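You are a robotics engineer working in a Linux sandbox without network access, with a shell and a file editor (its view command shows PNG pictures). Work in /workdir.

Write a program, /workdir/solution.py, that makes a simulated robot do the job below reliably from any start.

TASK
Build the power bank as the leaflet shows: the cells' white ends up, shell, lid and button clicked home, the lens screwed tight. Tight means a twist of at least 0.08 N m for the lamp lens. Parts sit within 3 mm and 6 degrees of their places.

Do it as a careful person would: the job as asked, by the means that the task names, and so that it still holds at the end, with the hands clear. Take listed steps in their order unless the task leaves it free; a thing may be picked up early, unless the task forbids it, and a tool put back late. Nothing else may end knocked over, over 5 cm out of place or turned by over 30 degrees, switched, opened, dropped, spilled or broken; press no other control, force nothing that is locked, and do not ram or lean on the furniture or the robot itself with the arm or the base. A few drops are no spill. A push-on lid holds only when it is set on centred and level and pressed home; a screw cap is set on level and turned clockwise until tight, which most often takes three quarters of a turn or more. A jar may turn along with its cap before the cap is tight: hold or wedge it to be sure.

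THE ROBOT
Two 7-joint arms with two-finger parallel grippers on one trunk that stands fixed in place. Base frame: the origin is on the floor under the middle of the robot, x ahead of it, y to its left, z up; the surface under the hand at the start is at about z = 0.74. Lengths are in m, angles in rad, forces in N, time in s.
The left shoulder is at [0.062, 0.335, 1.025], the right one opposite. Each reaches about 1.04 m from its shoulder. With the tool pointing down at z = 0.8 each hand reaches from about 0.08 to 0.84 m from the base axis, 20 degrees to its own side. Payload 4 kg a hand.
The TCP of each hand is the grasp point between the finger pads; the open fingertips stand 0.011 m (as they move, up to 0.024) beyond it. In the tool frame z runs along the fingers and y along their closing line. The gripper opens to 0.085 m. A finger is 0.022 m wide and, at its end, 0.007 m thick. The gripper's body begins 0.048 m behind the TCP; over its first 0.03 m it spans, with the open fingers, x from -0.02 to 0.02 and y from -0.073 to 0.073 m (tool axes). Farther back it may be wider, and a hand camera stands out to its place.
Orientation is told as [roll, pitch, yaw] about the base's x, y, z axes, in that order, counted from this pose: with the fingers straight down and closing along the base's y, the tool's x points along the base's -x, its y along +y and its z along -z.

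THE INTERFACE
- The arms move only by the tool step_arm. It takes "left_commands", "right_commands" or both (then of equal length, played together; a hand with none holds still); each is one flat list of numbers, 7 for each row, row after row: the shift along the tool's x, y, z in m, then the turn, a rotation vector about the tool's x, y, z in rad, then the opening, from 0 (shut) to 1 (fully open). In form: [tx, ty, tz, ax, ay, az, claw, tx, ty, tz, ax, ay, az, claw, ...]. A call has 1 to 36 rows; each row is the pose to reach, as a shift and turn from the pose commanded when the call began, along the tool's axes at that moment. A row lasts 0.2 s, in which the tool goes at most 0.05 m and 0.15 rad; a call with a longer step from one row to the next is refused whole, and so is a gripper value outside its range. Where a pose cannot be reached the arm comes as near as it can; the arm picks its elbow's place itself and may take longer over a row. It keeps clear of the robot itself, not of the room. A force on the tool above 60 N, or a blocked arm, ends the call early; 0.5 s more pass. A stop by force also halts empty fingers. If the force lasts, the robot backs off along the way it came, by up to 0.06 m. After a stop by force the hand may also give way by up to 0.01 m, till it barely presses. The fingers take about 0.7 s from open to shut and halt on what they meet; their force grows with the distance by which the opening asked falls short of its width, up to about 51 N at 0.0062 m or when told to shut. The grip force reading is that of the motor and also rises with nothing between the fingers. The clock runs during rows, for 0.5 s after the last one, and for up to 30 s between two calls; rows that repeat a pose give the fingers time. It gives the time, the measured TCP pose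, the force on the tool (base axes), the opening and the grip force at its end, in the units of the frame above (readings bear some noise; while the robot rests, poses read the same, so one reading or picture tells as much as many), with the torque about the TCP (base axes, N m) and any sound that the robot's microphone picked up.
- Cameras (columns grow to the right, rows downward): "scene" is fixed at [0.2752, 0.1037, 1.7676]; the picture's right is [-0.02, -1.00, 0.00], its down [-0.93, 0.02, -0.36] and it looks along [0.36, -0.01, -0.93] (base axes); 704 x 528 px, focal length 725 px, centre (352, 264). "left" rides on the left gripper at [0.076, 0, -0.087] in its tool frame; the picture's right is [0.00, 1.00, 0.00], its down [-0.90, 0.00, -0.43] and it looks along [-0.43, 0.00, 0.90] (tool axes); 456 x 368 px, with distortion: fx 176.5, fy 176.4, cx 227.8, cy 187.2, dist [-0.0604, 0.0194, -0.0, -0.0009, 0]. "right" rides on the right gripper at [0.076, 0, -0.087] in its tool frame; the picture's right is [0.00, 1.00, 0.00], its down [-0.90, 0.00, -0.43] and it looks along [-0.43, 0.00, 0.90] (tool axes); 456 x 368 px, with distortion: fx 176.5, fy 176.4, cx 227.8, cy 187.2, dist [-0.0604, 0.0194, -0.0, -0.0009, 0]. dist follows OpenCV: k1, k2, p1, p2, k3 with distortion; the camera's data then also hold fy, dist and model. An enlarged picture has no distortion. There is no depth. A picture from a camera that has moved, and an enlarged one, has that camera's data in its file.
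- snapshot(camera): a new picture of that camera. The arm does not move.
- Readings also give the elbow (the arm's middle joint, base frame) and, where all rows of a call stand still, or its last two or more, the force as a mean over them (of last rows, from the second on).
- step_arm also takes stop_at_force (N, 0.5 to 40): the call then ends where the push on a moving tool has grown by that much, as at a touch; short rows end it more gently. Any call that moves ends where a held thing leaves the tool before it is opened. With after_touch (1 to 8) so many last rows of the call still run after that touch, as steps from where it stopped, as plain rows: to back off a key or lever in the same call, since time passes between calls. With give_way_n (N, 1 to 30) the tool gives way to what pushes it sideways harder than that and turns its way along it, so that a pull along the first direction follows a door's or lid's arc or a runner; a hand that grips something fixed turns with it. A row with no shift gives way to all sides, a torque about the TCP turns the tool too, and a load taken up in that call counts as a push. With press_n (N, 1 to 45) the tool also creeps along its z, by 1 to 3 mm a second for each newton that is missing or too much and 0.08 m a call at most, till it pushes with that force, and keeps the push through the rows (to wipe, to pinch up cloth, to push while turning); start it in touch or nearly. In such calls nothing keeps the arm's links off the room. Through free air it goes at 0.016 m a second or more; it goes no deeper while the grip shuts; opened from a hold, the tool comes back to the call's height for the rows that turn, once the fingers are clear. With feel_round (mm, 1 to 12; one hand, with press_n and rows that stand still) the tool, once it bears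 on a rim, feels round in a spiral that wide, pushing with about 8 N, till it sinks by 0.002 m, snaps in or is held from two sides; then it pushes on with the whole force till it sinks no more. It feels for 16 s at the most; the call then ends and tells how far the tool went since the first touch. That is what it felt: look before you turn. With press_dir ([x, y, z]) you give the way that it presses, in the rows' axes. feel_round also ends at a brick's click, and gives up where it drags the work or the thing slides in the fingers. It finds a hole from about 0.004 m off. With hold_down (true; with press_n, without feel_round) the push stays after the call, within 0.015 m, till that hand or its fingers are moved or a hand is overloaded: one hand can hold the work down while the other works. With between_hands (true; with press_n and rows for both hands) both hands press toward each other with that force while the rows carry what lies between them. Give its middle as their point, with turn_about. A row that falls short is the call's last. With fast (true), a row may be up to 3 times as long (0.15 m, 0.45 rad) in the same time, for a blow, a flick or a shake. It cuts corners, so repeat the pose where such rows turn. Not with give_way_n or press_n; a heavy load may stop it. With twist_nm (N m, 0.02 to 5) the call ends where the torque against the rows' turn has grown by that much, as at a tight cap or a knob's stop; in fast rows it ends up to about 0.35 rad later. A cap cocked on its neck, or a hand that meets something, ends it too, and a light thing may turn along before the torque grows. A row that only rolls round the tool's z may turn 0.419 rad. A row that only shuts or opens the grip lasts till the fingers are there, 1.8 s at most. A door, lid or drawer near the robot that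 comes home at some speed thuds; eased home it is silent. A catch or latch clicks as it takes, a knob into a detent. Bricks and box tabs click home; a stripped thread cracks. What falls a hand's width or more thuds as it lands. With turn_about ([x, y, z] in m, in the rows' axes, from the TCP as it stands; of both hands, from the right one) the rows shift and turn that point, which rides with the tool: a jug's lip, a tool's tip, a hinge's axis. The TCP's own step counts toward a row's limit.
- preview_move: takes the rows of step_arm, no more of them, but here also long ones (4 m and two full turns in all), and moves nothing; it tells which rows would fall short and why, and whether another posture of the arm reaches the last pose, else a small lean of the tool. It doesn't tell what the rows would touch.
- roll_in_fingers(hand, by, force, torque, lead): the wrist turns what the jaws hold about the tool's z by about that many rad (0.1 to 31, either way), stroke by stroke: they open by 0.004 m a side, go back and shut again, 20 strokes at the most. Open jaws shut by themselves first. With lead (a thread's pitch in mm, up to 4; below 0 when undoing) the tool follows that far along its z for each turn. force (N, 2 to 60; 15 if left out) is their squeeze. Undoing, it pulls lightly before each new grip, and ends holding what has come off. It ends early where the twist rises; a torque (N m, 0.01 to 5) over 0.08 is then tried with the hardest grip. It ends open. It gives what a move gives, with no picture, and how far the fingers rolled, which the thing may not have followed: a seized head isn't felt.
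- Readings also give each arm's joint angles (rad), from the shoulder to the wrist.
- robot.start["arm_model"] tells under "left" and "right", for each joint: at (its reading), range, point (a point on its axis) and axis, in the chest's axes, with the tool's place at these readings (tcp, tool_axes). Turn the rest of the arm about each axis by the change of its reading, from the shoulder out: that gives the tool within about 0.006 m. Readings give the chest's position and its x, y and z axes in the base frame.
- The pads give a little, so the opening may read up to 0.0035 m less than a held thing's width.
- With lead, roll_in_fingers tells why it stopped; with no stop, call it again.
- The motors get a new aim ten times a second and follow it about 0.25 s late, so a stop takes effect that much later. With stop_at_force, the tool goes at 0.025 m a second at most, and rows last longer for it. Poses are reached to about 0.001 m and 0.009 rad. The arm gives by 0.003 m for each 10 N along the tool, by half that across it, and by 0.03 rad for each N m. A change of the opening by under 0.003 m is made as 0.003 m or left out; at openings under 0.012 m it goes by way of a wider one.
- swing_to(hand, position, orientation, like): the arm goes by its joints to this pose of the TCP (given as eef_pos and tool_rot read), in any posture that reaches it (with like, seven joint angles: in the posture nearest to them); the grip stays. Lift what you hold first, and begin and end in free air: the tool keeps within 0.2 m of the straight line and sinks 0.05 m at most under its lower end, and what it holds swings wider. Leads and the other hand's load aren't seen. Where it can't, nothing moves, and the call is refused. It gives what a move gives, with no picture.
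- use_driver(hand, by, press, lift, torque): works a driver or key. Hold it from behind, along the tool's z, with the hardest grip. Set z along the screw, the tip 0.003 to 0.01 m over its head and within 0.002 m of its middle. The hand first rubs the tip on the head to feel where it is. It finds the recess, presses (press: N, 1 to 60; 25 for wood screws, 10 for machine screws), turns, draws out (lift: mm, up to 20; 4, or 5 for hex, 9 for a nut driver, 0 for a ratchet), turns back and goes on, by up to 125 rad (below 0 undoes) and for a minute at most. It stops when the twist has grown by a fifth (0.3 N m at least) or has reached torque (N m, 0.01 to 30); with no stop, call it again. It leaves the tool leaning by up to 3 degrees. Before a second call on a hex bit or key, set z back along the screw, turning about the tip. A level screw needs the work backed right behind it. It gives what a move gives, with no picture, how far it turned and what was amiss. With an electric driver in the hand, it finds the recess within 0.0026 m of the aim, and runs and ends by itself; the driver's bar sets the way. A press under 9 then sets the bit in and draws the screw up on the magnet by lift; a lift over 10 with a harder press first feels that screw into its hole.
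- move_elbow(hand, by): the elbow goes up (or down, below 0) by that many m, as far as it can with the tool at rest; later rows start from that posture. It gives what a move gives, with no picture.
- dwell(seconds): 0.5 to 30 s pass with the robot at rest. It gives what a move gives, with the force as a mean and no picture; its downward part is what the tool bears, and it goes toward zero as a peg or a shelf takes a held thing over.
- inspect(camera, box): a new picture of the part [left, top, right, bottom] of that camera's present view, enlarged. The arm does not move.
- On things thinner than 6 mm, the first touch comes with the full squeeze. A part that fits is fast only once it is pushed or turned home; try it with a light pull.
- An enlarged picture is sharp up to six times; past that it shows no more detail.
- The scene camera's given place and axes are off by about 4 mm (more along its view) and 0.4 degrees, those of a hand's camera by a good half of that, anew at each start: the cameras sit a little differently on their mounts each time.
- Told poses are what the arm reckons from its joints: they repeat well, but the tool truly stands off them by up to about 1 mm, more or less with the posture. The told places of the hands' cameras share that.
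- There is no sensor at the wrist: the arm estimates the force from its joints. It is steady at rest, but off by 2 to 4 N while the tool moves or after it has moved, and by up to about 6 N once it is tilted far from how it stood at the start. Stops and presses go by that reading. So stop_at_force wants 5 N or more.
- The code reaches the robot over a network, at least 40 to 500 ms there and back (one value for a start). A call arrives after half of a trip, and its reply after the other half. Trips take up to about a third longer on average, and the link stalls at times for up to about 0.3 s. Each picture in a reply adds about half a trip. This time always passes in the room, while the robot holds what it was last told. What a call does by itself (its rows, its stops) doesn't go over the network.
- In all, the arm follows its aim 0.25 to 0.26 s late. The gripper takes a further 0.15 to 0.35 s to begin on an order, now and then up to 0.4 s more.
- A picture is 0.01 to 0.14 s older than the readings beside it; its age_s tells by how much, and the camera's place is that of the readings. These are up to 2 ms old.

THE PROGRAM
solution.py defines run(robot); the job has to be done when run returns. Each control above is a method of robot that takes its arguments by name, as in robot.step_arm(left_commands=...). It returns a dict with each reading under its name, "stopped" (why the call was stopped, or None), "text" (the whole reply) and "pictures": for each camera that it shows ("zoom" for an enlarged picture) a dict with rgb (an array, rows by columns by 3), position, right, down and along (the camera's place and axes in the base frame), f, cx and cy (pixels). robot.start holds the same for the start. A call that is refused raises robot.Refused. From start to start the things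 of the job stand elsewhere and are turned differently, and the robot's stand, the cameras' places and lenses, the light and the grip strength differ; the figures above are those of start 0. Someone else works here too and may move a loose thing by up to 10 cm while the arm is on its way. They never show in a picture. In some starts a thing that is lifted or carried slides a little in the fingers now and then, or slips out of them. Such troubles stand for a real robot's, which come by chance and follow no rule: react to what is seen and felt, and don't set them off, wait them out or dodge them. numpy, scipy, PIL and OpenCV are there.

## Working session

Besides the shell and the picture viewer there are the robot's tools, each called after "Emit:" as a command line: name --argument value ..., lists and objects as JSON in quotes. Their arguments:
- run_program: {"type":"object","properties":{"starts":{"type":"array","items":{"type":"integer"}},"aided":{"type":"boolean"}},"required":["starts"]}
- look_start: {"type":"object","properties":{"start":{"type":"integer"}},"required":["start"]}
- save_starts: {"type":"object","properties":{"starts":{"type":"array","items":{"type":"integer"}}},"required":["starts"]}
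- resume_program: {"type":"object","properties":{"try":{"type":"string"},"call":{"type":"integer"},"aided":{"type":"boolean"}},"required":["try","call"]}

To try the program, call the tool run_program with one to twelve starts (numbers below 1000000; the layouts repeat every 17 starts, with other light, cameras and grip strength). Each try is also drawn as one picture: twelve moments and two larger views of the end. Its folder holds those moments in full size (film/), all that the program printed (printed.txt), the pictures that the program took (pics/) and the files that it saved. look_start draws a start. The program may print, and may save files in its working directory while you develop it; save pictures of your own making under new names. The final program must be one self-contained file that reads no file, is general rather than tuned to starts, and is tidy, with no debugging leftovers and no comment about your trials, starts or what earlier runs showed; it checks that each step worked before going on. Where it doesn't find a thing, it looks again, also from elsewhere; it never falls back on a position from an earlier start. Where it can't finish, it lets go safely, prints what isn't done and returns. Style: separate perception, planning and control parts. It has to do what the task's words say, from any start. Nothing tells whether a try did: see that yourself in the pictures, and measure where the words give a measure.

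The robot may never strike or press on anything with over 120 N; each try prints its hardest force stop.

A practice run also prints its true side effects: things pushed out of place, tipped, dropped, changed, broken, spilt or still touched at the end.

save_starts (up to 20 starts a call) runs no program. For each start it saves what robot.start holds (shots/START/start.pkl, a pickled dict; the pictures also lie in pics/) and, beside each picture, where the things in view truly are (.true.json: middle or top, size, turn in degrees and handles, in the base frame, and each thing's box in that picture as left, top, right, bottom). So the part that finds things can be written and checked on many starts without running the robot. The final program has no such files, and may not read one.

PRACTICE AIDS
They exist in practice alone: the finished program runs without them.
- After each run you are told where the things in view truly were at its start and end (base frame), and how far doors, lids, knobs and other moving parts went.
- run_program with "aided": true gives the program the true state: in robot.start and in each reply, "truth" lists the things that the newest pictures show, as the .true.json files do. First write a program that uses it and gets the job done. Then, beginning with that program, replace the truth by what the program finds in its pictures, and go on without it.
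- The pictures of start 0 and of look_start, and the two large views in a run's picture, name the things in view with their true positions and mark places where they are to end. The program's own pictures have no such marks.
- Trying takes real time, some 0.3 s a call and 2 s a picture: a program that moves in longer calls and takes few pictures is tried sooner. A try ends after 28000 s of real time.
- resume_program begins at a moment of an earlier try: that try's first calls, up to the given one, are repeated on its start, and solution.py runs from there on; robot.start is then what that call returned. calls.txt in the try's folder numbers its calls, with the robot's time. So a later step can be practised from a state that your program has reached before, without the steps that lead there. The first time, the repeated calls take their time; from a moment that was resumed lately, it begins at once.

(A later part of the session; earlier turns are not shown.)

```bash
cd /workdir
cat src/c_worldfind.py; cat tmp/pics.py tmp/inside.py
```

```text
# ======================================================================================== perception: finding things

def clash(part, other, nudge):
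    """Whether two parts would be in each other, even after a nudge."""
    apart = np.linalg.norm(other.middle - part.middle) > other.kind.radius + part.kind.radius
    if apart or STAND in (part.kind, other.kind):
        return False
    nudges = nudge * grid(*[(-1, 0, 1)] * 3)[:, None]
    in_other, in_part = inside(other.body, part.skin[::3] + nudges), inside(part.body, other.skin[::3] - nudges)
    return (in_other.any(1) | in_part.any(1)).all()


class Bench:
    """What is known to be where: the mat, the loose parts, the parts built in, fixtures, and spots not made out."""

    def __init__(self, mat):
        self.mat = mat
        self.leaflet = mat @ make_pose(LEAFLET_FOOT * Y, turn(-LEAFLET_LEAN * X)), LEAFLET
        self.loose, self.built, self.fixtures, self.puzzles = [], [], [], []

    def things(self, *but):
        return [part for part in self.loose + self.built + self.fixtures if part not in but]

    def built_in(self, kind):
        return next(part for part in self.built if part.kind is kind)

    def top_of_build(self):
        return max(part.skin[:, 2].max() for part in self.built)

    def add(self, part):
        """Notes a part that was found, in place of what was thought to be there or to be it."""
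        if part.kind is HOLDER:
            if not self.built:
                yaw = np.arctan2(*aligned(part, self.mat)[1::-1, 0])
                self.built.append(Part(HOLDER, make_pose([*part.pose[:2, 3], MAT_TOP], turn(yaw * Z))))
            return
        same = [other for other in self.loose if np.linalg.norm(other.middle - part.middle) < 15 * MM
                or not part.doubtful and (other.kind is part.kind is not CELL or clash(part, other, 4 * MM))]
        self.loose = [other for other in self.loose if other not in same] + [part]
        self.drop_spares(part.kind)
        on_stand = part.pose[2, 2] > 0.99 and abs(part.pose[2, 3] - MAT_TOP - BOARD.stand) < 4 * MM
        if part.kind is BOARD and on_stand and not part.doubtful and not self.fixtures:
            self.fixtures.append(Part(STAND, part.pose))

    def drop_spares(self, kind):
        """Forgets doubtful parts of a kind once all are accounted for, and any loose ones once all are built in."""
        needed = sum(seat.kind is kind for seat in STEPS) - sum(part.kind is kind for part in self.built)
        sure = [part for part in self.loose if part.kind is kind and not part.doubtful and needed]
        if len(sure) >= needed:
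            self.loose = [part for part in self.loose if part.kind is not kind or part in sure]

    def leads(self, kind):
        """Points where there may be a part of this kind that is not known for sure."""
        return ([part.middle for part in self.loose if part.kind is kind and part.doubtful]
                + [spot for spot, kinds in self.puzzles if kind in kinds])

    def within_mat(self, points):
        """How far points are inside the mat's edge, seen from above."""
        return (MAT.high[:2] - np.abs(apply(inverse(self.mat), points)[..., :2])).min(-1)

    def floor(self, points, doubt=0.0):
        return np.where(self.within_mat(points) > -doubt, MAT_TOP, TABLE)

    def settled(self, part, eye):
        """The part moved along the line of sight just so far that it can be touching the floor."""
        skin, sight = part.skin, part.middle - eye
        gaps = [(skin[:, 2] - self.floor(skin, doubt)).min() for doubt in (4 * MM, -4 * MM)]
        drop = np.clip(0, gaps[0] - part.kind.stand, gaps[1])
        return replace(part, pose=shifted(part.pose, -drop * sight / sight[2]))

    def leaned(self, part, angle):
        """The part tilted outward over the nearest edge of the mat, about the middle of its top."""
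        local = apply(inverse(self.mat), part.middle)
        axis = (MAT.high - np.abs(local))[:2].argmin()
        rotation = turn(angle * np.sign(local[axis]) * np.cross(Z, self.mat[:3, axis]))
        pivot = np.r_[part.middle[:2], part.skin[:, 2].max() - 4 * MM]
        return replace(part, pose=make_pose(pivot - rotation @ pivot, rotation) @ part.pose)

    def in_seat(self, part, seat):
        return any(alike(part, Part(seat.kind, seat.on(base.pose)), 4 * MM, 6 * DEG)
                   for base in self.built if base.kind is seat.base and part.kind is seat.kind)

    def seated(self, kind):
        """A part of this kind as it would sit in each of its seats that is open."""
        return [Part(kind, seat.on(base.pose)) for seat in STEPS[max(len(self.built) - 1, 0):] for base in self.built
                if seat.kind is kind and base.kind is seat.base]

    def has_room(self, part, others, nudge=4 * MM):
        """Whether a part can be where it is, give or take a nudge: in a seat, or clear of the floor and of others."""
        skin = part.skin
        above_floor = (skin[:, 2] - self.floor(skin, -4 * MM)).min() > -4 * MM - nudge
        return (above_floor and not any(clash(part, other, nudge) for other in others if not other.doubtful)
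                or any(self.in_seat(part, seat) for seat in STEPS))

    def from_wall(self, points):
        return SIDE_WALL - apply(inverse(self.mat), points)[..., 0]

    def in_work_area(self, points):
        local = apply(inverse(self.mat), points)[..., :2]
        return ((local > WORK_AREA[0]) & (local < WORK_AREA[1])).all(-1)

    def on_edge(self, part):
        """Whether a part is at the mat's edge, where it may lean."""
        skin = part.skin
        inside = self.within_mat(skin[skin[:, 2] < skin[:, 2].min() + 8 * MM])
        return inside.min() < 4 * MM and inside.max() > -4 * MM


def colour_logs(view, blur):
    return np.log(cv2.GaussianBlur(view.rgb, (0, 0), blur) + 4).transpose(2, 0, 1)


def hues(red, green, blue):
    """Which of the logarithms of colours are of which hue."""
    purple, warm = (blue - green > 0.22) & (red - green > 0.03), (red - green > 0.33) & (red - blue > 0.4)
    greenish = green - red > 0.15
    return {"purple": purple, "warm": warm, "green": greenish, "plain": ~(greenish | purple | warm)}


def despeckled(mask, size):
    return cv2.morphologyEx(np.uint8(mask), cv2.MORPH_OPEN, np.ones([int(size) | 1] * 2))


def mat_pixels(view):
    """Columns and rows of the largest green area."""
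    red, green, blue = colour_logs(view, 1.0)
    mask = (green - red > 0.17) & (green - blue > 0.02) & (view.rgb[..., 1] > 40)
    count, labels, stats, _ = cv2.connectedComponentsWithStats(despeckled(mask, 3))
    return np.argwhere(labels == (1 + stats[1:, cv2.CC_STAT_AREA].argmax() if count > 1 else -1))[:, ::-1]


def white_balance(view):
    """Gains that give the mat its own colour; even ones if too little of it shows."""
    columns, rows = mat_pixels(view).T
    if len(rows) < 1500:
        return np.ones(3)
    gains = MAT_COLOUR / np.median(view.rgb[rows, columns], axis=0)
    return gains / gains.mean()


def find_mat(views):
    """The mat's pose from views that between them show all its edges; None if they do not."""
    points = np.concatenate([np.zeros((0, 3)), *(view.on_plane(mat_pixels(view), MAT_TOP) for view in views)])
    if len(points) == 0:
        return None
    corners = cv2.boxPoints(cv2.minAreaRect(np.float32(points[:, :2])))
    short, long = sorted(np.diff(corners[:3], axis=0), key=np.linalg.norm)
    if np.abs(np.linalg.norm([long, short], axis=1) - 2 * MAT.high[:2]).max() > 25 * MM:
        return None
    along = long * -np.sign(long[1])
    return make_pose([*corners.mean(0), MAT_TOP], turn(np.arctan2(along[1], along[0]) * Z))


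def background(level, mask, blur):
    """The smooth brightness of the surface that fills most of a mask."""
    usual = np.float32(mask & (np.abs(level - np.median(level[mask] if mask.any() else 0)) < 0.25))
    return cv2.GaussianBlur(level * usual, (0, 0), blur) / (cv2.GaussianBlur(usual, (0, 0), blur) + 1e-9)


def colour_masks(view, bench):
    """Where on the bench a view shows each of the colours that parts have."""
    floor = view.on_plane(np.indices(view.size).T, MAT_TOP)
    scale = view.scale(view.on_plane(view.size / 2, MAT_TOP))
    red, green, blue = logs = colour_logs(view, 0.7 * MM * scale)
    level, inside = logs.mean(0), bench.within_mat(floor)
    steep = np.linalg.norm(floor - view.eye, axis=-1) < 1.9 * (view.eye[2] - MAT_TOP)
    usable = steep & bench.in_work_area(floor) & ~view.silhouette([view.fingers, bench.leaflet])
    on_mat = inside > 6 * MM
    contrast = level - np.where(on_mat, background(level, usable & on_mat, 0.02 * scale),
                                background(level, usable & (inside < -6 * MM), 0.02 * scale))
    hue = hues(red, green, blue)
    masks = {"purple": (hue["purple"], 2), "warm": (hue["warm"], 3),
             "green": (green - red > np.where(inside > -12 * MM, 0.55, 0.25), 2),
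             "dark": (hue["plain"] & (contrast < np.where(on_mat, 0.1, -0.5)), 5),
             "pale": (hue["plain"] & (contrast > np.where(on_mat, 0.4, 0.1)), 3),
             "black": (on_mat & (level < cv2.GaussianBlur(level, (0, 0), 4 * MM * scale) - 0.45), 2)}
    return {colour: despeckled(mask & usable, grain * MM * scale) > 0 for colour, (mask, grain) in masks.items()}


def next_blob(view, masks, explained):
    """The most telling patch of colour not yet explained: its mask, its middle, and the kinds large enough to be it."""
    least = {"purple": 25, "warm": 40, "green": 100, "dark": 200, "pale": 40, "black": 7}
    for colour, mask in masks.items():
        count, labels, stats, centres = cv2.connectedComponentsWithStats(np.uint8(mask & ~explained))
        if count > 1:
            best = 1 + stats[1:, cv2.CC_STAT_AREA].argmax()
            area = stats[best, cv2.CC_STAT_AREA] / view.scale(view.on_plane(centres[best], MAT_TOP + 0.02)) ** 2
            if area > least[colour] * MM ** 2:
                kinds = [kind for kind in KINDS_BY_COLOUR[colour] if area < 6 * kind.radius ** 2]
                return labels == best, centres[best], kinds
    return None


def resting_guesses(view, bench, kind, pixel):
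    """For each way that a part can rest: the part with its middle at a pixel, turned every way."""
    by_stand = all(np.linalg.norm(stand.middle - view.on_plane(pixel, MAT_TOP)) < 0.04 for stand in bench.fixtures)
    for top in kind.tops:
        upright = abs(top[2]) > 0.5
        span = 360 / kind.symmetry if upright else 360 if kind.round else 180
        yaws = np.arange(0, span, 15 if upright and kind.round else 6) * DEG
        for raised in {0.0, kind.stand * (top is Z and by_stand)}:
            height = kind.resting(top, 0, np.zeros(3))[2] @ np.r_[kind.middle, 1] + raised
            floor = float(bench.floor(view.on_plane(pixel, MAT_TOP + height)))
            point = np.r_[view.on_plane(pixel, floor + height)[:2], floor + raised]
            yield [Part(kind, kind.resting(top, yaw, point)) for yaw in yaws]


def fit_loose(view, bench, guess):
    """Fits a part that lies flat or, at the mat's edge or where that explains the picture better, leans."""
    flat = polish([view], [guess], slack((4, 4, 0.25), (0.2, 0.2, 8)))
    on_edge = bench.on_edge(flat.parts[0])
    if flat.support < 0.2 or not on_edge and flat.support > 0.7:
        return flat
    fits = []
    for angle in (0, 12 * DEG) if on_edge else (0,):
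        fit = Fit([bench.leaned(flat.parts[0], angle)])
        for height in (3, 1, 0.5):
            fit = refine([view], [bench.settled(fit.parts[0], view.eye)], slack((3, 3, height), 6), reaches=(6, 4, 3))
        fits.append(replace(fit, support=fit.support - (0.03 if on_edge else 0.15)))
    return max(flat, *fits, key=lambda fit: fit.support)


def vetted(views, fit):
    """A fit whose support is cut where little of the part is in sight, or where what is there is not of its hue."""
    part, in_sight, of_hue = fit.parts[0], [], []
    points = part.middle + 0.85 * (part.skin - part.middle)
    for view in views:
        shown = view.shows(points)
        in_sight.append(shown.mean())
        found = hues(*np.log(view.sample("any", view.project(points[::3])).T + 4))
        of_hue.append(np.any([found[hue] for hue in part.kind.hues], axis=0)[shown[::3]])
    of_hue = np.concatenate(of_hue)
    cut = min(max(in_sight) / 0.5, 1) * min(of_hue.sum() / (0.35 * len(of_hue) + 1), 1)
    return replace(fit, support=fit.support * cut)


def obstacles(views, bench, point):
    """The known parts round a point, less the loose ones that no longer show where they were."""
    return [part for part in views[0].parts if part not in bench.loose or np.linalg.norm(part.middle - point) < 0.15
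            and refine([view.without(part) for view in views], [part], slack(2, 2), reaches=(6, 4, 3)).support > 0.45]


def best_possible(fits, bench, others):
    ranked = sorted(fits, key=lambda fit: -fit.evidence)
    return next((fit for fit in ranked if bench.has_room(fit.parts[0], others)), Fit([]))


def identify(view, bench, kinds, point):
    """The fit of a resting part of one of these kinds that best explains the picture round a point."""
    starts = [start for kind in kinds for guesses in resting_guesses(view, bench, kind, view.project(point))
              for start in search([view], guesses, 8 * MM + 0.45 * kind.radius, kind.grain, tries=2)]
    fits = [vetted([view], fit_loose(view, bench, start)) for start in starts]
    return best_possible(fits, bench, obstacles([view], bench, point))


def tumbled_guesses(kind, floor_point):
    """A part above a point, in attitudes some 15 degrees apart that give it all its different looks."""
    tops = []
    for polar in np.arange(0, 181 if kind.flat else 91, 15) * DEG:
        count = int(23 * np.sin(polar) / kind.symmetry) + 1
        tops += [turn(2 * np.pi / kind.symmetry * k / count * Z) @ turn(polar * Y) @ Z for k in range(count)]
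    return [Part(kind, kind.resting(top, yaw, floor_point)) for top in tops for yaw in np.arange(0, 360, 15) * DEG]


def fit_near(views, start, radius):
    """The best fit within a small radius and a small turn of a guess."""
    kind = start.kind
    guesses = [replace(start, pose=start.pose @ kind.turned(vector)) for vector in grid(*[(-6 * DEG, 0, 6 * DEG)] * 3)]
    nearer = search(views, guesses, radius, kind.grain, depths=np.linspace(-1.5, 1.5, 7) * radius, tries=1)
    return vetted(views, refine(views, nearer, slack(4, 8)))


def locate(views, bench, kind, point, radius, hints):
    """The best fit to several views of a part within a radius of a point: in any attitude on the floor or on top of
    what is there, or fallen into a seat."""
    grain, others = max(kind.radius / 15, radius / 45), obstacles(views, bench, point)
    near = [part for part in others if np.linalg.norm((part.middle - point)[:2]) < radius + part.kind.radius]
    top = max((part.skin[:, 2].max() for part in near), default=0)
    starts = [*hints, *(start for guesses in resting_guesses(views[0], bench, kind, views[0].project(point))
                        for start in search(views, guesses, radius, grain, tries=3))]
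    starts += [part for part in bench.seated(kind) if np.linalg.norm((part.middle - point)[:2]) < radius + 0.04]
    for level in [float(bench.floor(point))] + ([top] if top > MAT_TOP + 15 * MM else []):
        guesses = tumbled_guesses(kind, np.r_[point[:2], level])
        blanked = [part for part in others if part.middle[2] > level and not part.doubtful and part.kind is not STAND]
        found = search(views, guesses, radius, grain, Z, np.arange(-9 * MM, 22 * MM, 2 * grain), 40, blanked)
        likely = (part for part in found
                  if vetted(views, Fit([part], 1)).support > 0.7 and bench.has_room(part, others, 8 * MM))
        starts += itertools.islice(likely, 8)
    fits = sorted((fit_near(views, start, 2 * grain) for start in starts), key=lambda fit: -fit.evidence)
    fits += [fit_near(views, Part(kind, fit.pose @ kind.turned(np.pi * X)), 4 * grain) for fit in fits[:3]]
    return best_possible(fits, bench, others)
# pics.py RUN from to [ncols] : montage of a plain run's own pictures
import sys,glob,os,numpy as np,cv2
from PIL import Image
run,a,b=sys.argv[1],int(sys.argv[2]),int(sys.argv[3]); nc=int(sys.argv[4]) if len(sys.argv)>4 else 6
fs=[f for f in sorted(glob.glob('/workdir/runs/%s/pics/*zoom.png'%run),key=lambda p:int(os.path.basename(p).split('_')[0])) if a<=int(os.path.basename(f).split('_')[0])<=b]
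W,H=182,148; out=Image.new('RGB',(W*nc,H*((len(fs)+nc-1)//nc)))
for k,f in enumerate(fs):
    im=np.array(Image.open(f).convert('RGB').resize((W,H),Image.LANCZOS)); t=os.path.basename(f)[:-9]
    cv2.putText(im,t,(3,14),0,.5,(0,0,0),3); cv2.putText(im,t,(3,14),0,.5,(255,255,0),1); out.paste(Image.fromarray(im),(k%nc*W,k//nc*H))
out.save(sys.argv[5] if len(sys.argv)>5 else '/workdir/tmp/a.png'); print(len(fs))
# inside.py RUNGLOB : plain runs. For each, top-down rectified crops of the build: best "six white ends", best cover, best board
import sys,glob,json,os,re,pickle,numpy as np,cv2
from PIL import Image
def holder_xy(start):
    f=glob.glob('/workdir/shots/%d/pics/*scene.true.json'%(start%17))[0]
    t=json.load(open(f)); t=t if isinstance(t,list) else t.get('things',t)
    h=[x for x in t if 'holder' in x['name']][0]
    return np.array(h.get('centre') or h.get('middle'))[:2]
S=170;R=.055
def rect(png,xy,z):
    c=json.load(open(png[:-4]+'.json')); 
    g=(np.indices((S,S))+.5)/S*2*R-R
    P=np.stack([xy[0]-g[0],xy[1]-g[1],np.full((S,S),z)],-1)-c['position']
    d=P@c['along']; u=(P@c['right'])/d*c['f']+c['cx']-.5; v=(P@c['down'])/d*c['f']+c['cy']-.5
    if d.min()<.03 or c['f']/d.mean()<1500: return None
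    im=np.array(Image.open(png).convert('RGB'))
    k=slice(S//2-50,S//2+50); j=slice(S//2-32,S//2+32)
    if u[j,k].min()<0 or v[j,k].min()<0 or u[j,k].max()>im.shape[1] or v[j,k].max()>im.shape[0]: return None
    return cv2.remap(cv2.GaussianBlur(im,(0,0),.8),u.astype('f4'),v.astype('f4'),cv2.INTER_LINEAR)
def at(im,dx,dy,r=3):
    i=int(S/2-dx/R*S/2); j=int(S/2-dy/R*S/2); return im[i-r:i+r+1,j-r:j+r+1].reshape(-1,3).mean(0)
rows=[[],[]]
for run in sorted(glob.glob('/workdir/runs/'+sys.argv[1]),key=lambda r:int(r.split('start')[1])):
    start=int(run.split('start')[1]); xy=holder_xy(start); ims=[]
    for png in sorted(glob.glob(run+'/pics/*zoom.png'),key=lambda p:int(os.path.basename(p).split('_')[0])):
        im=rect(png,xy,.8155)
        if im is not None: ims.append((int(os.path.basename(png).split('_')[0]),im,png))
    white=[min(at(im,dx,dy).min() for dx in(-.0115,.0115) for dy in(-.024,0,.024)) for _,im,_ in ims]
    def purple(im):
        c=im[S//2-35:S//2+35,S//2-55:S//2+55].astype(int); return ((c[...,2]>c[...,1]+25)&(c[...,0]>c[...,1])).mean()
    def lit(im):
        c=im[S//2-35:S//2+35,S//2-55:S//2+55].astype(int); return ((c.min(-1)>150).mean())
    ks=[i for i,(_,im,_) in enumerate(ims) if purple(im)>.15 and .15<lit(im)<.5 and white[i]>90]
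    k=ks[-1]
    def green(im): 
        c=np.array([at(im,dx,dy) for dx in(-.014,) for dy in(-.02,-.01,0,.01,.02)]); return (c[:,1]-np.maximum(c[:,0],c[:,2])).min()
    later=[(n,rect(p,xy,.826)) for n,_,p in ims[k+1:]]; later=[(n,im) for n,im in later if im is not None]
    g=[green(im) for n,im in later]; b=[i for i,x in enumerate(g) if x>.6*max(g)]
    for row,(n,im) in zip(rows,[ims[k][:2],later[b[-1]]]):
        im=np.ascontiguousarray(im); t='%d:%d'%(start,n); cv2.putText(im,t,(3,14),0,.5,(0,0,0),3); cv2.putText(im,t,(3,14),0,.5,(255,255,0),1); row.append(im)
n=len(rows[0]); h=(n+1)//2; blank=np.zeros((S,S,3),'u1')
out=[np.hstack((r[a:a+h]+[blank])[:h]) for a in (0,h) for r in rows]
Image.fromarray(np.vstack(out)).save('/workdir/tmp/a.png')
```

View /workdir/runs/036_start136/film.png

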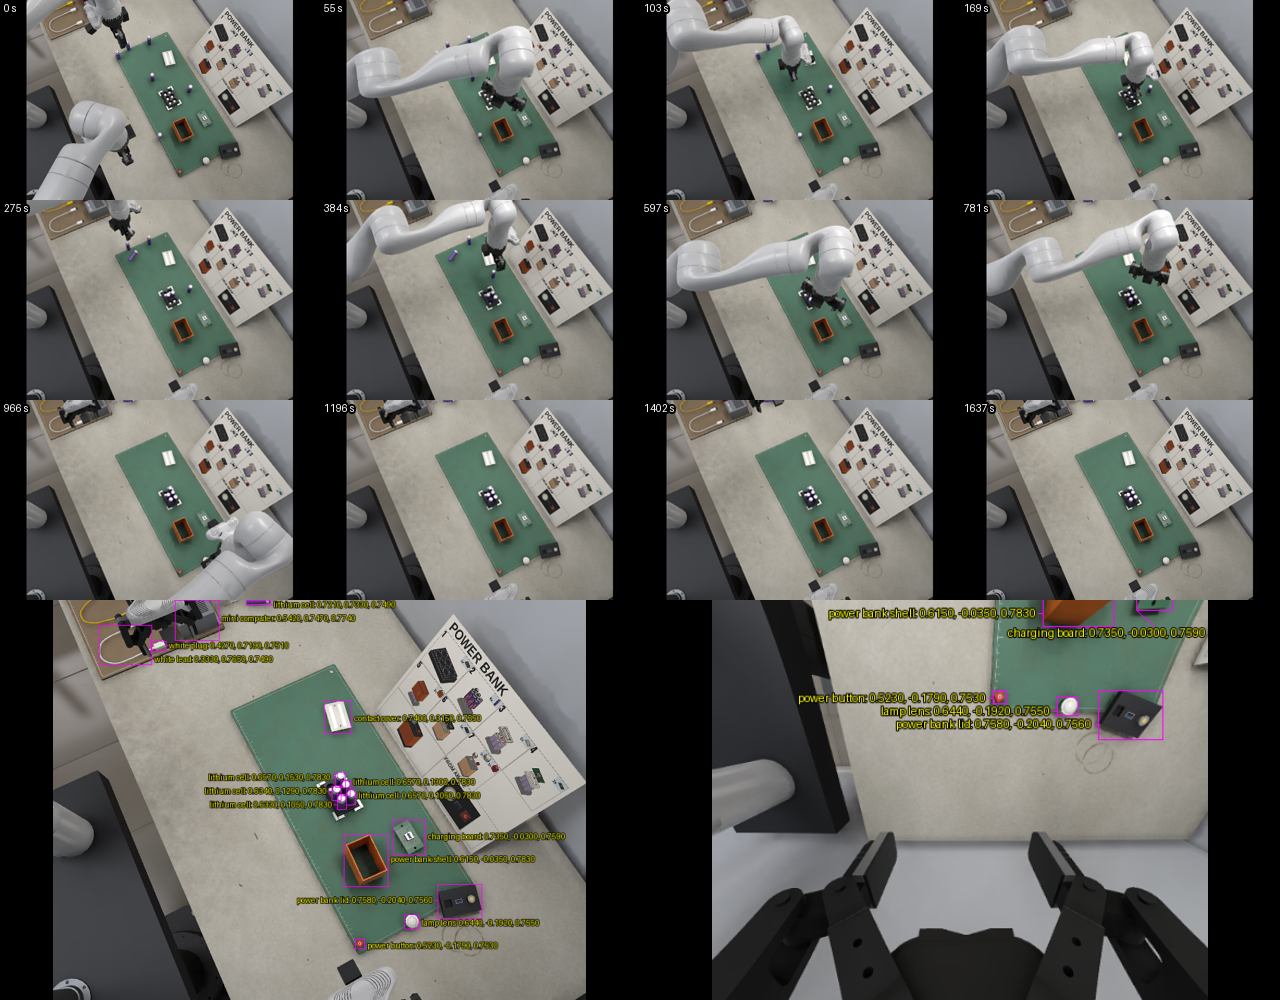

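```bash
cd /workdir && cat src/e_planner.py; cat tmp/ev.sh; grep -n "left the tool" runs/036_start136/calls.txt | cut -c1-300; head -c 1200 runs/036_start136/calls.txt
```

```text
def cloud(boxes, spacing):
    return np.float32(np.concatenate([surface_points(low, high, spacing=spacing) for low, high in boxes]))


PALM_CLOUD = np.r_[cloud(PALM_BOXES[:4], 20 * MM), cloud(PALM_BOXES[4:], 30 * MM)]


def finger_cloud(opening):
    boxes = finger_boxes(opening)
    return np.r_[cloud(boxes[:6], 9 * MM), cloud(boxes[6:], 16 * MM)]


class Terrain:
    """The height of what stands on the bench, on a millimetre grid."""

    CORNER, SHAPE, OFF_LIMITS = np.array([-0.1, -0.9]), (1300, 1800), 2.0

    def __init__(self, bench, parts):
        self.heights, self._widened = np.full(self.SHAPE, self.OFF_LIMITS, np.float32), {}
        self._draw(apply(bench.mat, box_corners([*WORK_AREA[0], 0], [*WORK_AREA[1], 0])), TABLE)
        self._draw(apply(bench.mat, box_corners(MAT.low - 2 * MM, MAT.high + 2 * MM)), MAT_TOP)
        pose, ((low, high),) = bench.leaflet
        for up in np.arange(0, high[2], 5 * MM):
            strip = apply(pose, box_corners([low[0], 0, up], [high[0], 0, high[2] + 0.2]))
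            self._draw(strip, strip[:, 2].min() + 5 * MM)
        lumps = [apply(part.pose, surface_points(low, high, part.kind.round, 1.0))
                 for part in parts for low, high in part.kind.boxes]
        for lump in sorted(lumps, key=lambda points: points[:, 2].max()):
            self._draw(lump, lump[:, 2].max())

    def _draw(self, points, height):
        cells = np.round((points[:, :2] - self.CORNER) / MM).astype(np.int32)
        cv2.fillConvexPoly(self.heights, cv2.convexHull(np.ascontiguousarray(cells[:, ::-1])), float(height))

    def under(self, points, margin):
        """The greatest height within a margin round each point."""
        size = 2 * round(margin / MM) + 1
        if size not in self._widened:
            shape = cv2.MORPH_ELLIPSE if size < 16 else cv2.MORPH_RECT
            self._widened[size] = cv2.dilate(self.heights, cv2.getStructuringElement(shape, (size, size)))
        rows, columns = (np.int32((points[..., k] - np.float32(self.CORNER[k])) * 1000 + 0.5) for k in (0, 1))
        return self._widened[size][rows.clip(0, self.SHAPE[0] - 1), columns.clip(0, self.SHAPE[1] - 1)]

    def clearance(self, poses, points, margin):
        """For each pose, how far the points that ride on it stay above the terrain."""
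        poses = np.float32(poses)
        world = np.float32(points) @ poses[:, :3, :3].transpose(0, 2, 1) + poses[:, None, :3, 3]
        return (world[..., 2] - self.under(world, margin)).min(1)


@dataclass
class Leg:
    """One carry, which ends by "seating", "standing" or "tipping" the part.

    Spin turns the part into the look-alike pose that the grip is meant for; goal is where that pose is taken.
    """
    part: Part
    side: str
    grip: Grip
    spin: np.ndarray
    goal: np.ndarray
    ending: str
    cost: float

    @property
    def tool(self):
        return self.part.pose @ self.spin @ self.grip.tool


class Planner:
    """Chooses arms, grips, places to set things down and to look from, and the ways there."""

    SIDES, YAWS = ("left", "right"), np.arange(0, 360, 22.5) * DEG
    HOVER, HAND_ROOM, ELBOW_ROOM, MOST_TILT, REGRIP_COST = 55 * MM, 0.15, 0.14, 63 * DEG, 2.0

    def __init__(self, bench, kinematics):
        self.bench, self.kinematics = bench, kinematics
        right = np.array([0.46, -0.42, 1.03])
        self.parks = {"left": tool_down([0.45, 0.48, 1.03], 90 * DEG),
                      "right": tool_down(right + max(0.2 - bench.from_wall(right), 0) * Y, -90 * DEG)}

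    def strain(self, side, poses):
        """The cost of poses for an arm: infinite out of reach, and near the trunk, the wall or the parked hand."""
        poses = np.reshape(poses, (-1, 4, 4))
        other = self.parks["right" if side == "left" else "left"][:2, 3]
        hand = poses[:, :2, 3] - np.array([0, 0.5, 1])[:, None, None] * self.kinematics[side].hand * poses[:, :2, 2]
        free = ((np.linalg.norm(hand - other, axis=-1) > 0.21) & (hand[..., 0] > 0.24)).all(0)
        free &= self.bench.from_wall(self.kinematics[side].swung_elbows(poses)) > self.ELBOW_ROOM
        return np.where(free, self.kinematics[side].strain(poses), np.inf)

    def crowding(self, terrain, tools, grip):
        """A cost for the hand coming to tool poses along its fingers: infinite where it would touch something."""
        fingers = np.r_[finger_cloud(grip.opening), cloud(finger_boxes(grip.width)[:4], 20 * MM)]
        costs = np.zeros(len(tools))
        for back in np.linspace(0, self.HOVER, 3):
            open_ = np.flatnonzero(np.isfinite(costs) & ((back == 0) | (tools[:, 2, 2] > -0.999)))
            poses = tools[open_] @ make_pose(-back * Z)
            for points, least, roomy in ((fingers, 2 * MM, 7 * MM), (PALM_CLOUD, 7 * MM, 20 * MM)):
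                spare = 0.6 * MM if points is fingers else 4 * MM
                costs[open_] += np.where(terrain.clearance(poses, points, least) < spare, np.inf, 0)
                costs[open_] += 0.4 * (back == 0) * (terrain.clearance(poses, points, roomy) < spare)
        return costs

    def hold_costs(self, kind, poses, terrain, askew, lift=0.06, allowed=None, choice=None):
        """The costs of holding a part, by pose, arm, grip and spin. Askew is how far the jaws may be off level."""
        choice = choice or GRIPS[kind]
        costs = np.full((len(poses), 2, len(choice), kind.symmetry), np.inf)
        spun = np.reshape(poses, (-1, 1, 4, 4)) @ kind.spins
        for index, grip in enumerate(choice):
            tools = spun @ grip.tool
            usable = (tools[..., 2, 2] < -np.cos(self.MOST_TILT)) & (np.abs(tools[..., 2, 1]) < np.sin(askew))
            which, spin = np.nonzero(usable if allowed is None else usable & allowed(grip, tools))
            if len(which) == 0:
                continue
            tools = tools[which, spin]
            stops = np.array([tools, tools @ make_pose(-self.HOVER * Z), make_pose(lift * Z) @ tools])
            strain = np.array([self.strain(side, stops).reshape(3, -1).max(0) for side in self.SIDES])
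            reached = np.isfinite(strain).any(0)
            strain[:, reached] += self.crowding(terrain, tools[reached], grip)
            costs[which, :, index, spin] = (strain + grip.cost + 1 + tools[:, 2, 2] + np.abs(tools[:, 2, 1])).T
        return costs

    def seat_costs(self, seat, goal):
        def allowed(grip, tools):
            local = inverse(goal) @ tools
            fits = grip.final & (np.linalg.norm(local[..., :2, 3] - np.array(seat.aside) * MM, axis=-1) < MM)
            return fits if seat.across is None else fits & (np.abs(local[..., :3, 1] @ seat.across) > 0.999)
        terrain = Terrain(self.bench, [part for part in self.bench.loose if part.kind is not seat.kind])
        lift = self.bench.top_of_build() - goal[2, 3] + 0.02
        return self.hold_costs(seat.kind, [goal], terrain, 5 * DEG, lift, allowed)[0]

    def free_spots(self, terrain, radius):
        """Points on the mat, or on the table before it, that are flat and have room round them."""
        spots = apply(self.bench.mat, grid(np.arange(-270, 271, 60), (-215, -100, -50, 0, 50), [0]) * MM)
        spots[:, 2] = self.bench.floor(spots)
        off_edge = np.abs(self.bench.within_mat(spots)) > radius
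        return spots[off_edge & (terrain.under(spots, radius + 0.02) <= MAT_TOP + MM)]

    def set_downs(self, part, terrain):
        """Poses in which a part can be left to rest, and a cost for each."""
        kind = part.kind
        spots = self.free_spots(terrain, np.linalg.norm((kind.high - kind.low)[:2]) / 2)
        rests = [kind.resting(top, yaw, np.zeros(3)) for top in kind.tops[:2] if top[2] >= 0 for yaw in self.YAWS
                 if top is not Z or yaw < 2 * np.pi / kind.symmetry - DEG]
        poses = np.array([shifted(rest, spot) for spot in spots for rest in rests]).reshape(-1, 4, 4)
        free = terrain.clearance(poses, cloud([(kind.low, kind.high)], 15 * MM), 6 * MM) > -MM
        places = poses[:, :3, 3]
        costs = 0.5 * np.linalg.norm(places - part.middle, axis=1) + 0.5 * (self.bench.within_mat(places) < 0)
        return poses[free], costs[free]

    def next_leg(self, parts, seat):
        """The best next carry toward filling a seat with one of the parts, if there is any."""
        goal = seat.on(self.bench.built_in(seat.base).pose)
        for legs in self.options(parts, seat, goal):
            if any(legs):
                return min(filter(None, legs), key=lambda leg: leg.cost + np.linalg.norm(leg.part.middle - goal[:3, 3]))
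        return None

    def options(self, parts, seat, goal):
        """Lists of carries, from the most to the least wanted."""
        bench, crowded = self.bench, np.array([goal[:3, 3]] + [part.middle for part in parts])
        others = [part for part in bench.loose if part.kind is not seat.kind and not part.doubtful]
        yield [self.staging_leg(other, away_from=crowded[:1]) for other in others if self.hemmed_in_later(other)]
        yield [self.direct_leg(part, seat, goal) for part in parts if part.told_apart]
        yield [self.staging_leg(part, seat, goal) for part in parts]
        yield [self.rescue_leg(part) for part in parts if not self.can_take(part, bench.built + bench.fixtures)]
        gaps = {other: np.linalg.norm(crowded - other.middle, axis=1).min()
                for other in bench.loose if not other.doubtful}
        for other in sorted(set(gaps) - set(parts), key=gaps.get):
            if gaps[other] < self.HAND_ROOM:
                yield [self.staging_leg(other, away_from=crowded)]
        yield [self.rescue_leg(part) for part in parts]

    def is_clear(self, leg, pose):
        """Whether the hand can still get at a carry's part in this pose, with what is now known of the bench."""
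        terrain = Terrain(self.bench, self.bench.things(leg.part))
        return np.isfinite(self.crowding(terrain, (pose @ leg.grip.tool)[None], leg.grip)[0])

    def hemmed_in_later(self, part):
        """Whether a part lies so close to the build that the hand will not get at it once that has grown."""
        finished = Part(FINISHED, self.bench.built[0].pose)
        return np.linalg.norm(part.middle - finished.middle) < self.HAND_ROOM and not self.can_take(part, [finished])

    def can_take(self, part, things):
        return np.isfinite(self.take_costs(part, things)).any()

    def take_costs(self, part, things, askew=25 * DEG, choice=None):
        return self.hold_costs(part.kind, [part.pose], Terrain(self.bench, things), askew, choice=choice)[0]

    def direct_leg(self, part, seat, goal):
        """The best way to carry a part straight to its seat, if there is one."""
        start = self.take_costs(part, self.bench.things(part))
        return self._best_leg(part, start, self.seat_costs(seat, goal)[None], [goal], "seating")

    def staging_leg(self, part, seat=None, goal=None, away_from=None):
        """The first of several carries that bring a part to its seat, or else one that takes it away from points."""
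        start = self.take_costs(part, self.bench.things(part))
        terrain = Terrain(self.bench, [*self.bench.things(part), Part(FINISHED, self.bench.built[0].pose)])
        poses, onward = self.set_downs(part, terrain)
        if np.isinf(start).all() or len(poses) == 0:
            return None
        holds = self.hold_costs(part.kind, poses, terrain, 2 * DEG)
        if seat is None:
            gaps = np.linalg.norm(poses[:, None, :2, 3] - away_from[:, :2], axis=-1).min(1)
            onward += np.where(gaps > self.HAND_ROOM + 0.02, 0, np.inf)
        else:
            each, to_go = holds.min(-1), self.seat_costs(seat, goal).min(-1)
            for _ in range(3):
                from_spot = onward + self.REGRIP_COST + (each + to_go).min((1, 2))
                to_go = np.minimum(to_go, (each + from_spot[:, None, None]).min(0))
            onward = from_spot
        return self._best_leg(part, start, holds + onward[:, None, None, None], poses, "standing")

    def rescue_leg(self, part):
        """A carry by any grip that brings a part into the open. A flat part is turned as far upright as may be."""
        kind, choice = part.kind, odd_grips(part.kind)
        start = self.take_costs(part, self.bench.things(part), 50 * DEG, choice)
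        terrain = Terrain(self.bench, [*self.bench.things(part), Part(FINISHED, self.bench.built[0].pose)])
        spots = self.free_spots(terrain, kind.radius)
        cramped = sum(terrain.under(spots, room) > MAT_TOP + 0.03 for room in (0.08, 0.11, 0.14))
        places = np.reshape([make_pose(spot, turn(yaw * Z)) for spot in spots for yaw in self.YAWS], (-1, 4, 4))
        place_costs = np.repeat(cramped + (spots[:, 2] < MAT_TOP), len(self.YAWS))
        options = []
        for arm, index in np.argwhere(np.isfinite(start.min(-1))):
            spin, grip = kind.spins[start[arm, index].argmin()], choice[index]
            righted = [self.righted(kind, grip, most * DEG) for most in (58, 47, 36)]
            for rotation in righted if kind.flat else [(part.pose @ spin)[:3, :3]]:
                cost = start[arm, index].min() + 4 * kind.flat * angle_between(rotation[:, 2], Z)
                options.append((cost, arm, grip, spin, rotation))
        for cost, arm, grip, spin, rotation in sorted(options, key=lambda option: option[0])[:60]:
            poses = places @ self.grounded(kind, grip, rotation)
            ends = self.hold_costs(kind, poses, terrain, 60 * DEG, choice=[grip])[:, arm, 0, 0]
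            ends += np.linalg.norm(poses[:, :3, 3] - part.middle, axis=1) + place_costs
            if np.isfinite(ends).any():
                return Leg(part, self.SIDES[arm], grip, spin, poses[ends.argmin()], "tipping", cost)
        return None

    @staticmethod
    def righted(kind, grip, most_tilt):
        """The most upright attitude of a part in a hand of limited tilt; on edge if it would not fall upright."""
        back = -grip.tool[:3, 2]
        way = turn_vector(turn_onto(back, Z))
        tilt = max(np.linalg.norm(way) - most_tilt, 0)
        tilt = 90 * DEG if kind.tips_back < tilt < 90 * DEG else tilt
        return turn_onto(turn(way * (1 - tilt / (np.linalg.norm(way) + 1e-9))) @ back, Z)

    @staticmethod
    def grounded(kind, grip, rotation):
        """The pose over the origin in which a held part of this attitude, or else the hand, comes to the floor."""
        held = make_pose(rotation=rotation)
        fingers = apply(held @ grip.tool, np.r_[finger_cloud(grip.width), finger_cloud(grip.opening)])
        lowest = min(apply(held, kind.skin)[:, 2].min(), fingers[:, 2].min() - 1.5 * MM)
        return shifted(held, -apply(held, kind.middle) * [1, 1, 0] - lowest * Z)

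    def _best_leg(self, part, start, ends, poses, ending):
        totals = start.min(-1) + ends.min(-1)
        which, arm, grip = np.unravel_index(totals.argmin(), totals.shape)
        if np.isinf(totals.min()):
            return None
        spin, end_spin = part.kind.spins[[start[arm, grip].argmin(), ends[which, arm, grip].argmin()]]
        return Leg(part, self.SIDES[arm], GRIPS[part.kind][grip], spin, poses[which] @ end_spin, ending, totals.min())

    def viewpoint(self, point, height, bearing, slant, active):
        """An arm, by choice the active one, and an upright tool pose that see a point from about a bearing."""
        yaws = np.arange(0, 2 * np.pi, 15 * DEG)
        eyes = [point + height * (Z - np.tan(slant) * turn(yaw * Z) @ X) for yaw in yaws]
        tools = np.array([tool_down(eye, yaw) @ make_pose(-CAMERA_MOUNT[:3, 3]) for eye, yaw in zip(eyes, yaws)])
        hand = np.r_[PALM_CLOUD, finger_cloud(FULL_OPENING)]
        clear = Terrain(self.bench, self.bench.things()).clearance(tools, hand, 15 * MM) > 20 * MM
        costs = np.array([self.strain(side, tools) + 0.3 * (side != active) for side in self.SIDES])
        costs += np.where(clear, np.abs(wrap(yaws + np.pi - bearing)), np.inf)
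        arm, best = np.unravel_index(costs.argmin(), costs.shape)
        return (self.SIDES[arm], tools[best]) if np.isfinite(costs.min()) else None

    def look_past_load(self, side, over, opening, load):
        """A pose beside one over the build, from which the camera sees the build past the part in the fingers."""
        poses = np.array([over @ make_pose([-aside, 0, -0.025]) for aside in (0.065, 0.045, 0.025)])
        poses[:, 2, 3] = np.maximum(poses[:, 2, 3], self.safe_height(poses, opening, load))
        return poses[np.isfinite(self.strain(side, poses)).argmax()]

    def safe_height(self, poses, opening, load):
        """The height at which hand and load clear the bench in all these poses, wherever a loose part may be put."""
        terrain = Terrain(self.bench, self.bench.things())
        tallest = max([MAT_TOP, *(part.skin[:, 2].max() for part in self.bench.loose)])
        terrain.heights[(terrain.heights < tallest) | (terrain.heights == Terrain.OFF_LIMITS)] = tallest
        points = np.concatenate([PALM_CLOUD, finger_cloud(opening), *([load.skin] if load else [])])
        return 20 * MM + (poses[:, 2, 3] - terrain.clearance(poses, points, 20 * MM)).max()

    def route(self, side, start, joints, goal, opening, load):
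        """The stops, each with its roll, on a way up and across to over a goal, above all that may be in the way."""
        kinematics = self.kinematics[side]
        stops = [(start, 0.0), *kinematics.way(start, joints, goal)]
        poses = [pose for (last, _), (stop, roll) in zip(stops, stops[1:])
                 for pose in between(last, stop, np.linspace(0, 1, 40), roll)]
        height = self.safe_height(np.array([*poses, *map(kinematics.drawn_in, poses)]), opening, load)
        return [(shifted(stop, max(height - stop[2, 3], 0) * Z), roll) for stop, roll in stops]
#!/bin/bash
# ev.sh RUN from to : main events
awk -v a=${2:-0} -v b=${3:-9999} '$1>=a && $1<=b' /workdir/runs/$1/trace.txt | grep -E "LOCATE|DROP|PRINT|LEG|INSTALLED|checked|reply|swing" | sed 's/; the commanded pose is now the measured one//; s/  */ /g; s/\.[0-9]\([] ]\)/\1/g' | cut -c1-135
1 3.6 s swing_to
2 5.2 s step_arm
3 5.4 s inspect
4 6.0 s inspect
5 19.3 s swing_to
6 21.0 s step_arm
7 21.1 s inspect
8 21.7 s inspect
9 23.2 s step_arm
10 24.6 s swing_to
11 27.6 s step_arm
12 29.1 s step_arm
13 29.2 s inspect
14 29.6 s inspect
15 29.9 s inspect
16 30.3 s inspect
17 30.7 s inspect
18 32.5 s inspect
19 35.5 s inspect
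20 41.4 s step_arm
21 42.9 s step_arm
22 43.0 s inspect
23 43.5 s inspect
24 43.9 s inspect
25 50.2 s step_arm
26 51.7 s step_arm
27 51.9 s inspect
28 52.2 s inspect
29 52.7 s inspect
30 53.8 s inspect
31 55.5 s inspect
32 57.2 s inspect
33 59.7 s inspect
34 64.2 s inspect
35 68.9 s step_arm
36 78.1 s swing_to
37 81.2 s step_arm
38 82.6 s step_arm
39 82.9 s inspect
40 83.2 s inspect
41 88.3 s step_arm
42 91.2 s swing_to
43 95.5 s step_arm
44 97.0 s step_arm
45 97.2 s inspect
46 97.5 s inspect
47 99.3 s step_arm
48 102.5 s step_arm
49 104.5 s step_arm
50 106.0 s step_arm
51 107.3 s step_arm
52 109.4 s step_arm
53 115.3 s step_arm
54 116.8 s step_arm
55 117.0 s inspect
56 117.3 s inspect
57 117.8 s inspect
58 122.6 s step_arm
59 124.1 s step_arm
60 124.2 s inspect
61 129.2 s step_arm
62 132.3 s step_arm
63 133.8 s step_arm
64 134.0 s inspect
65 139.0 s 
```

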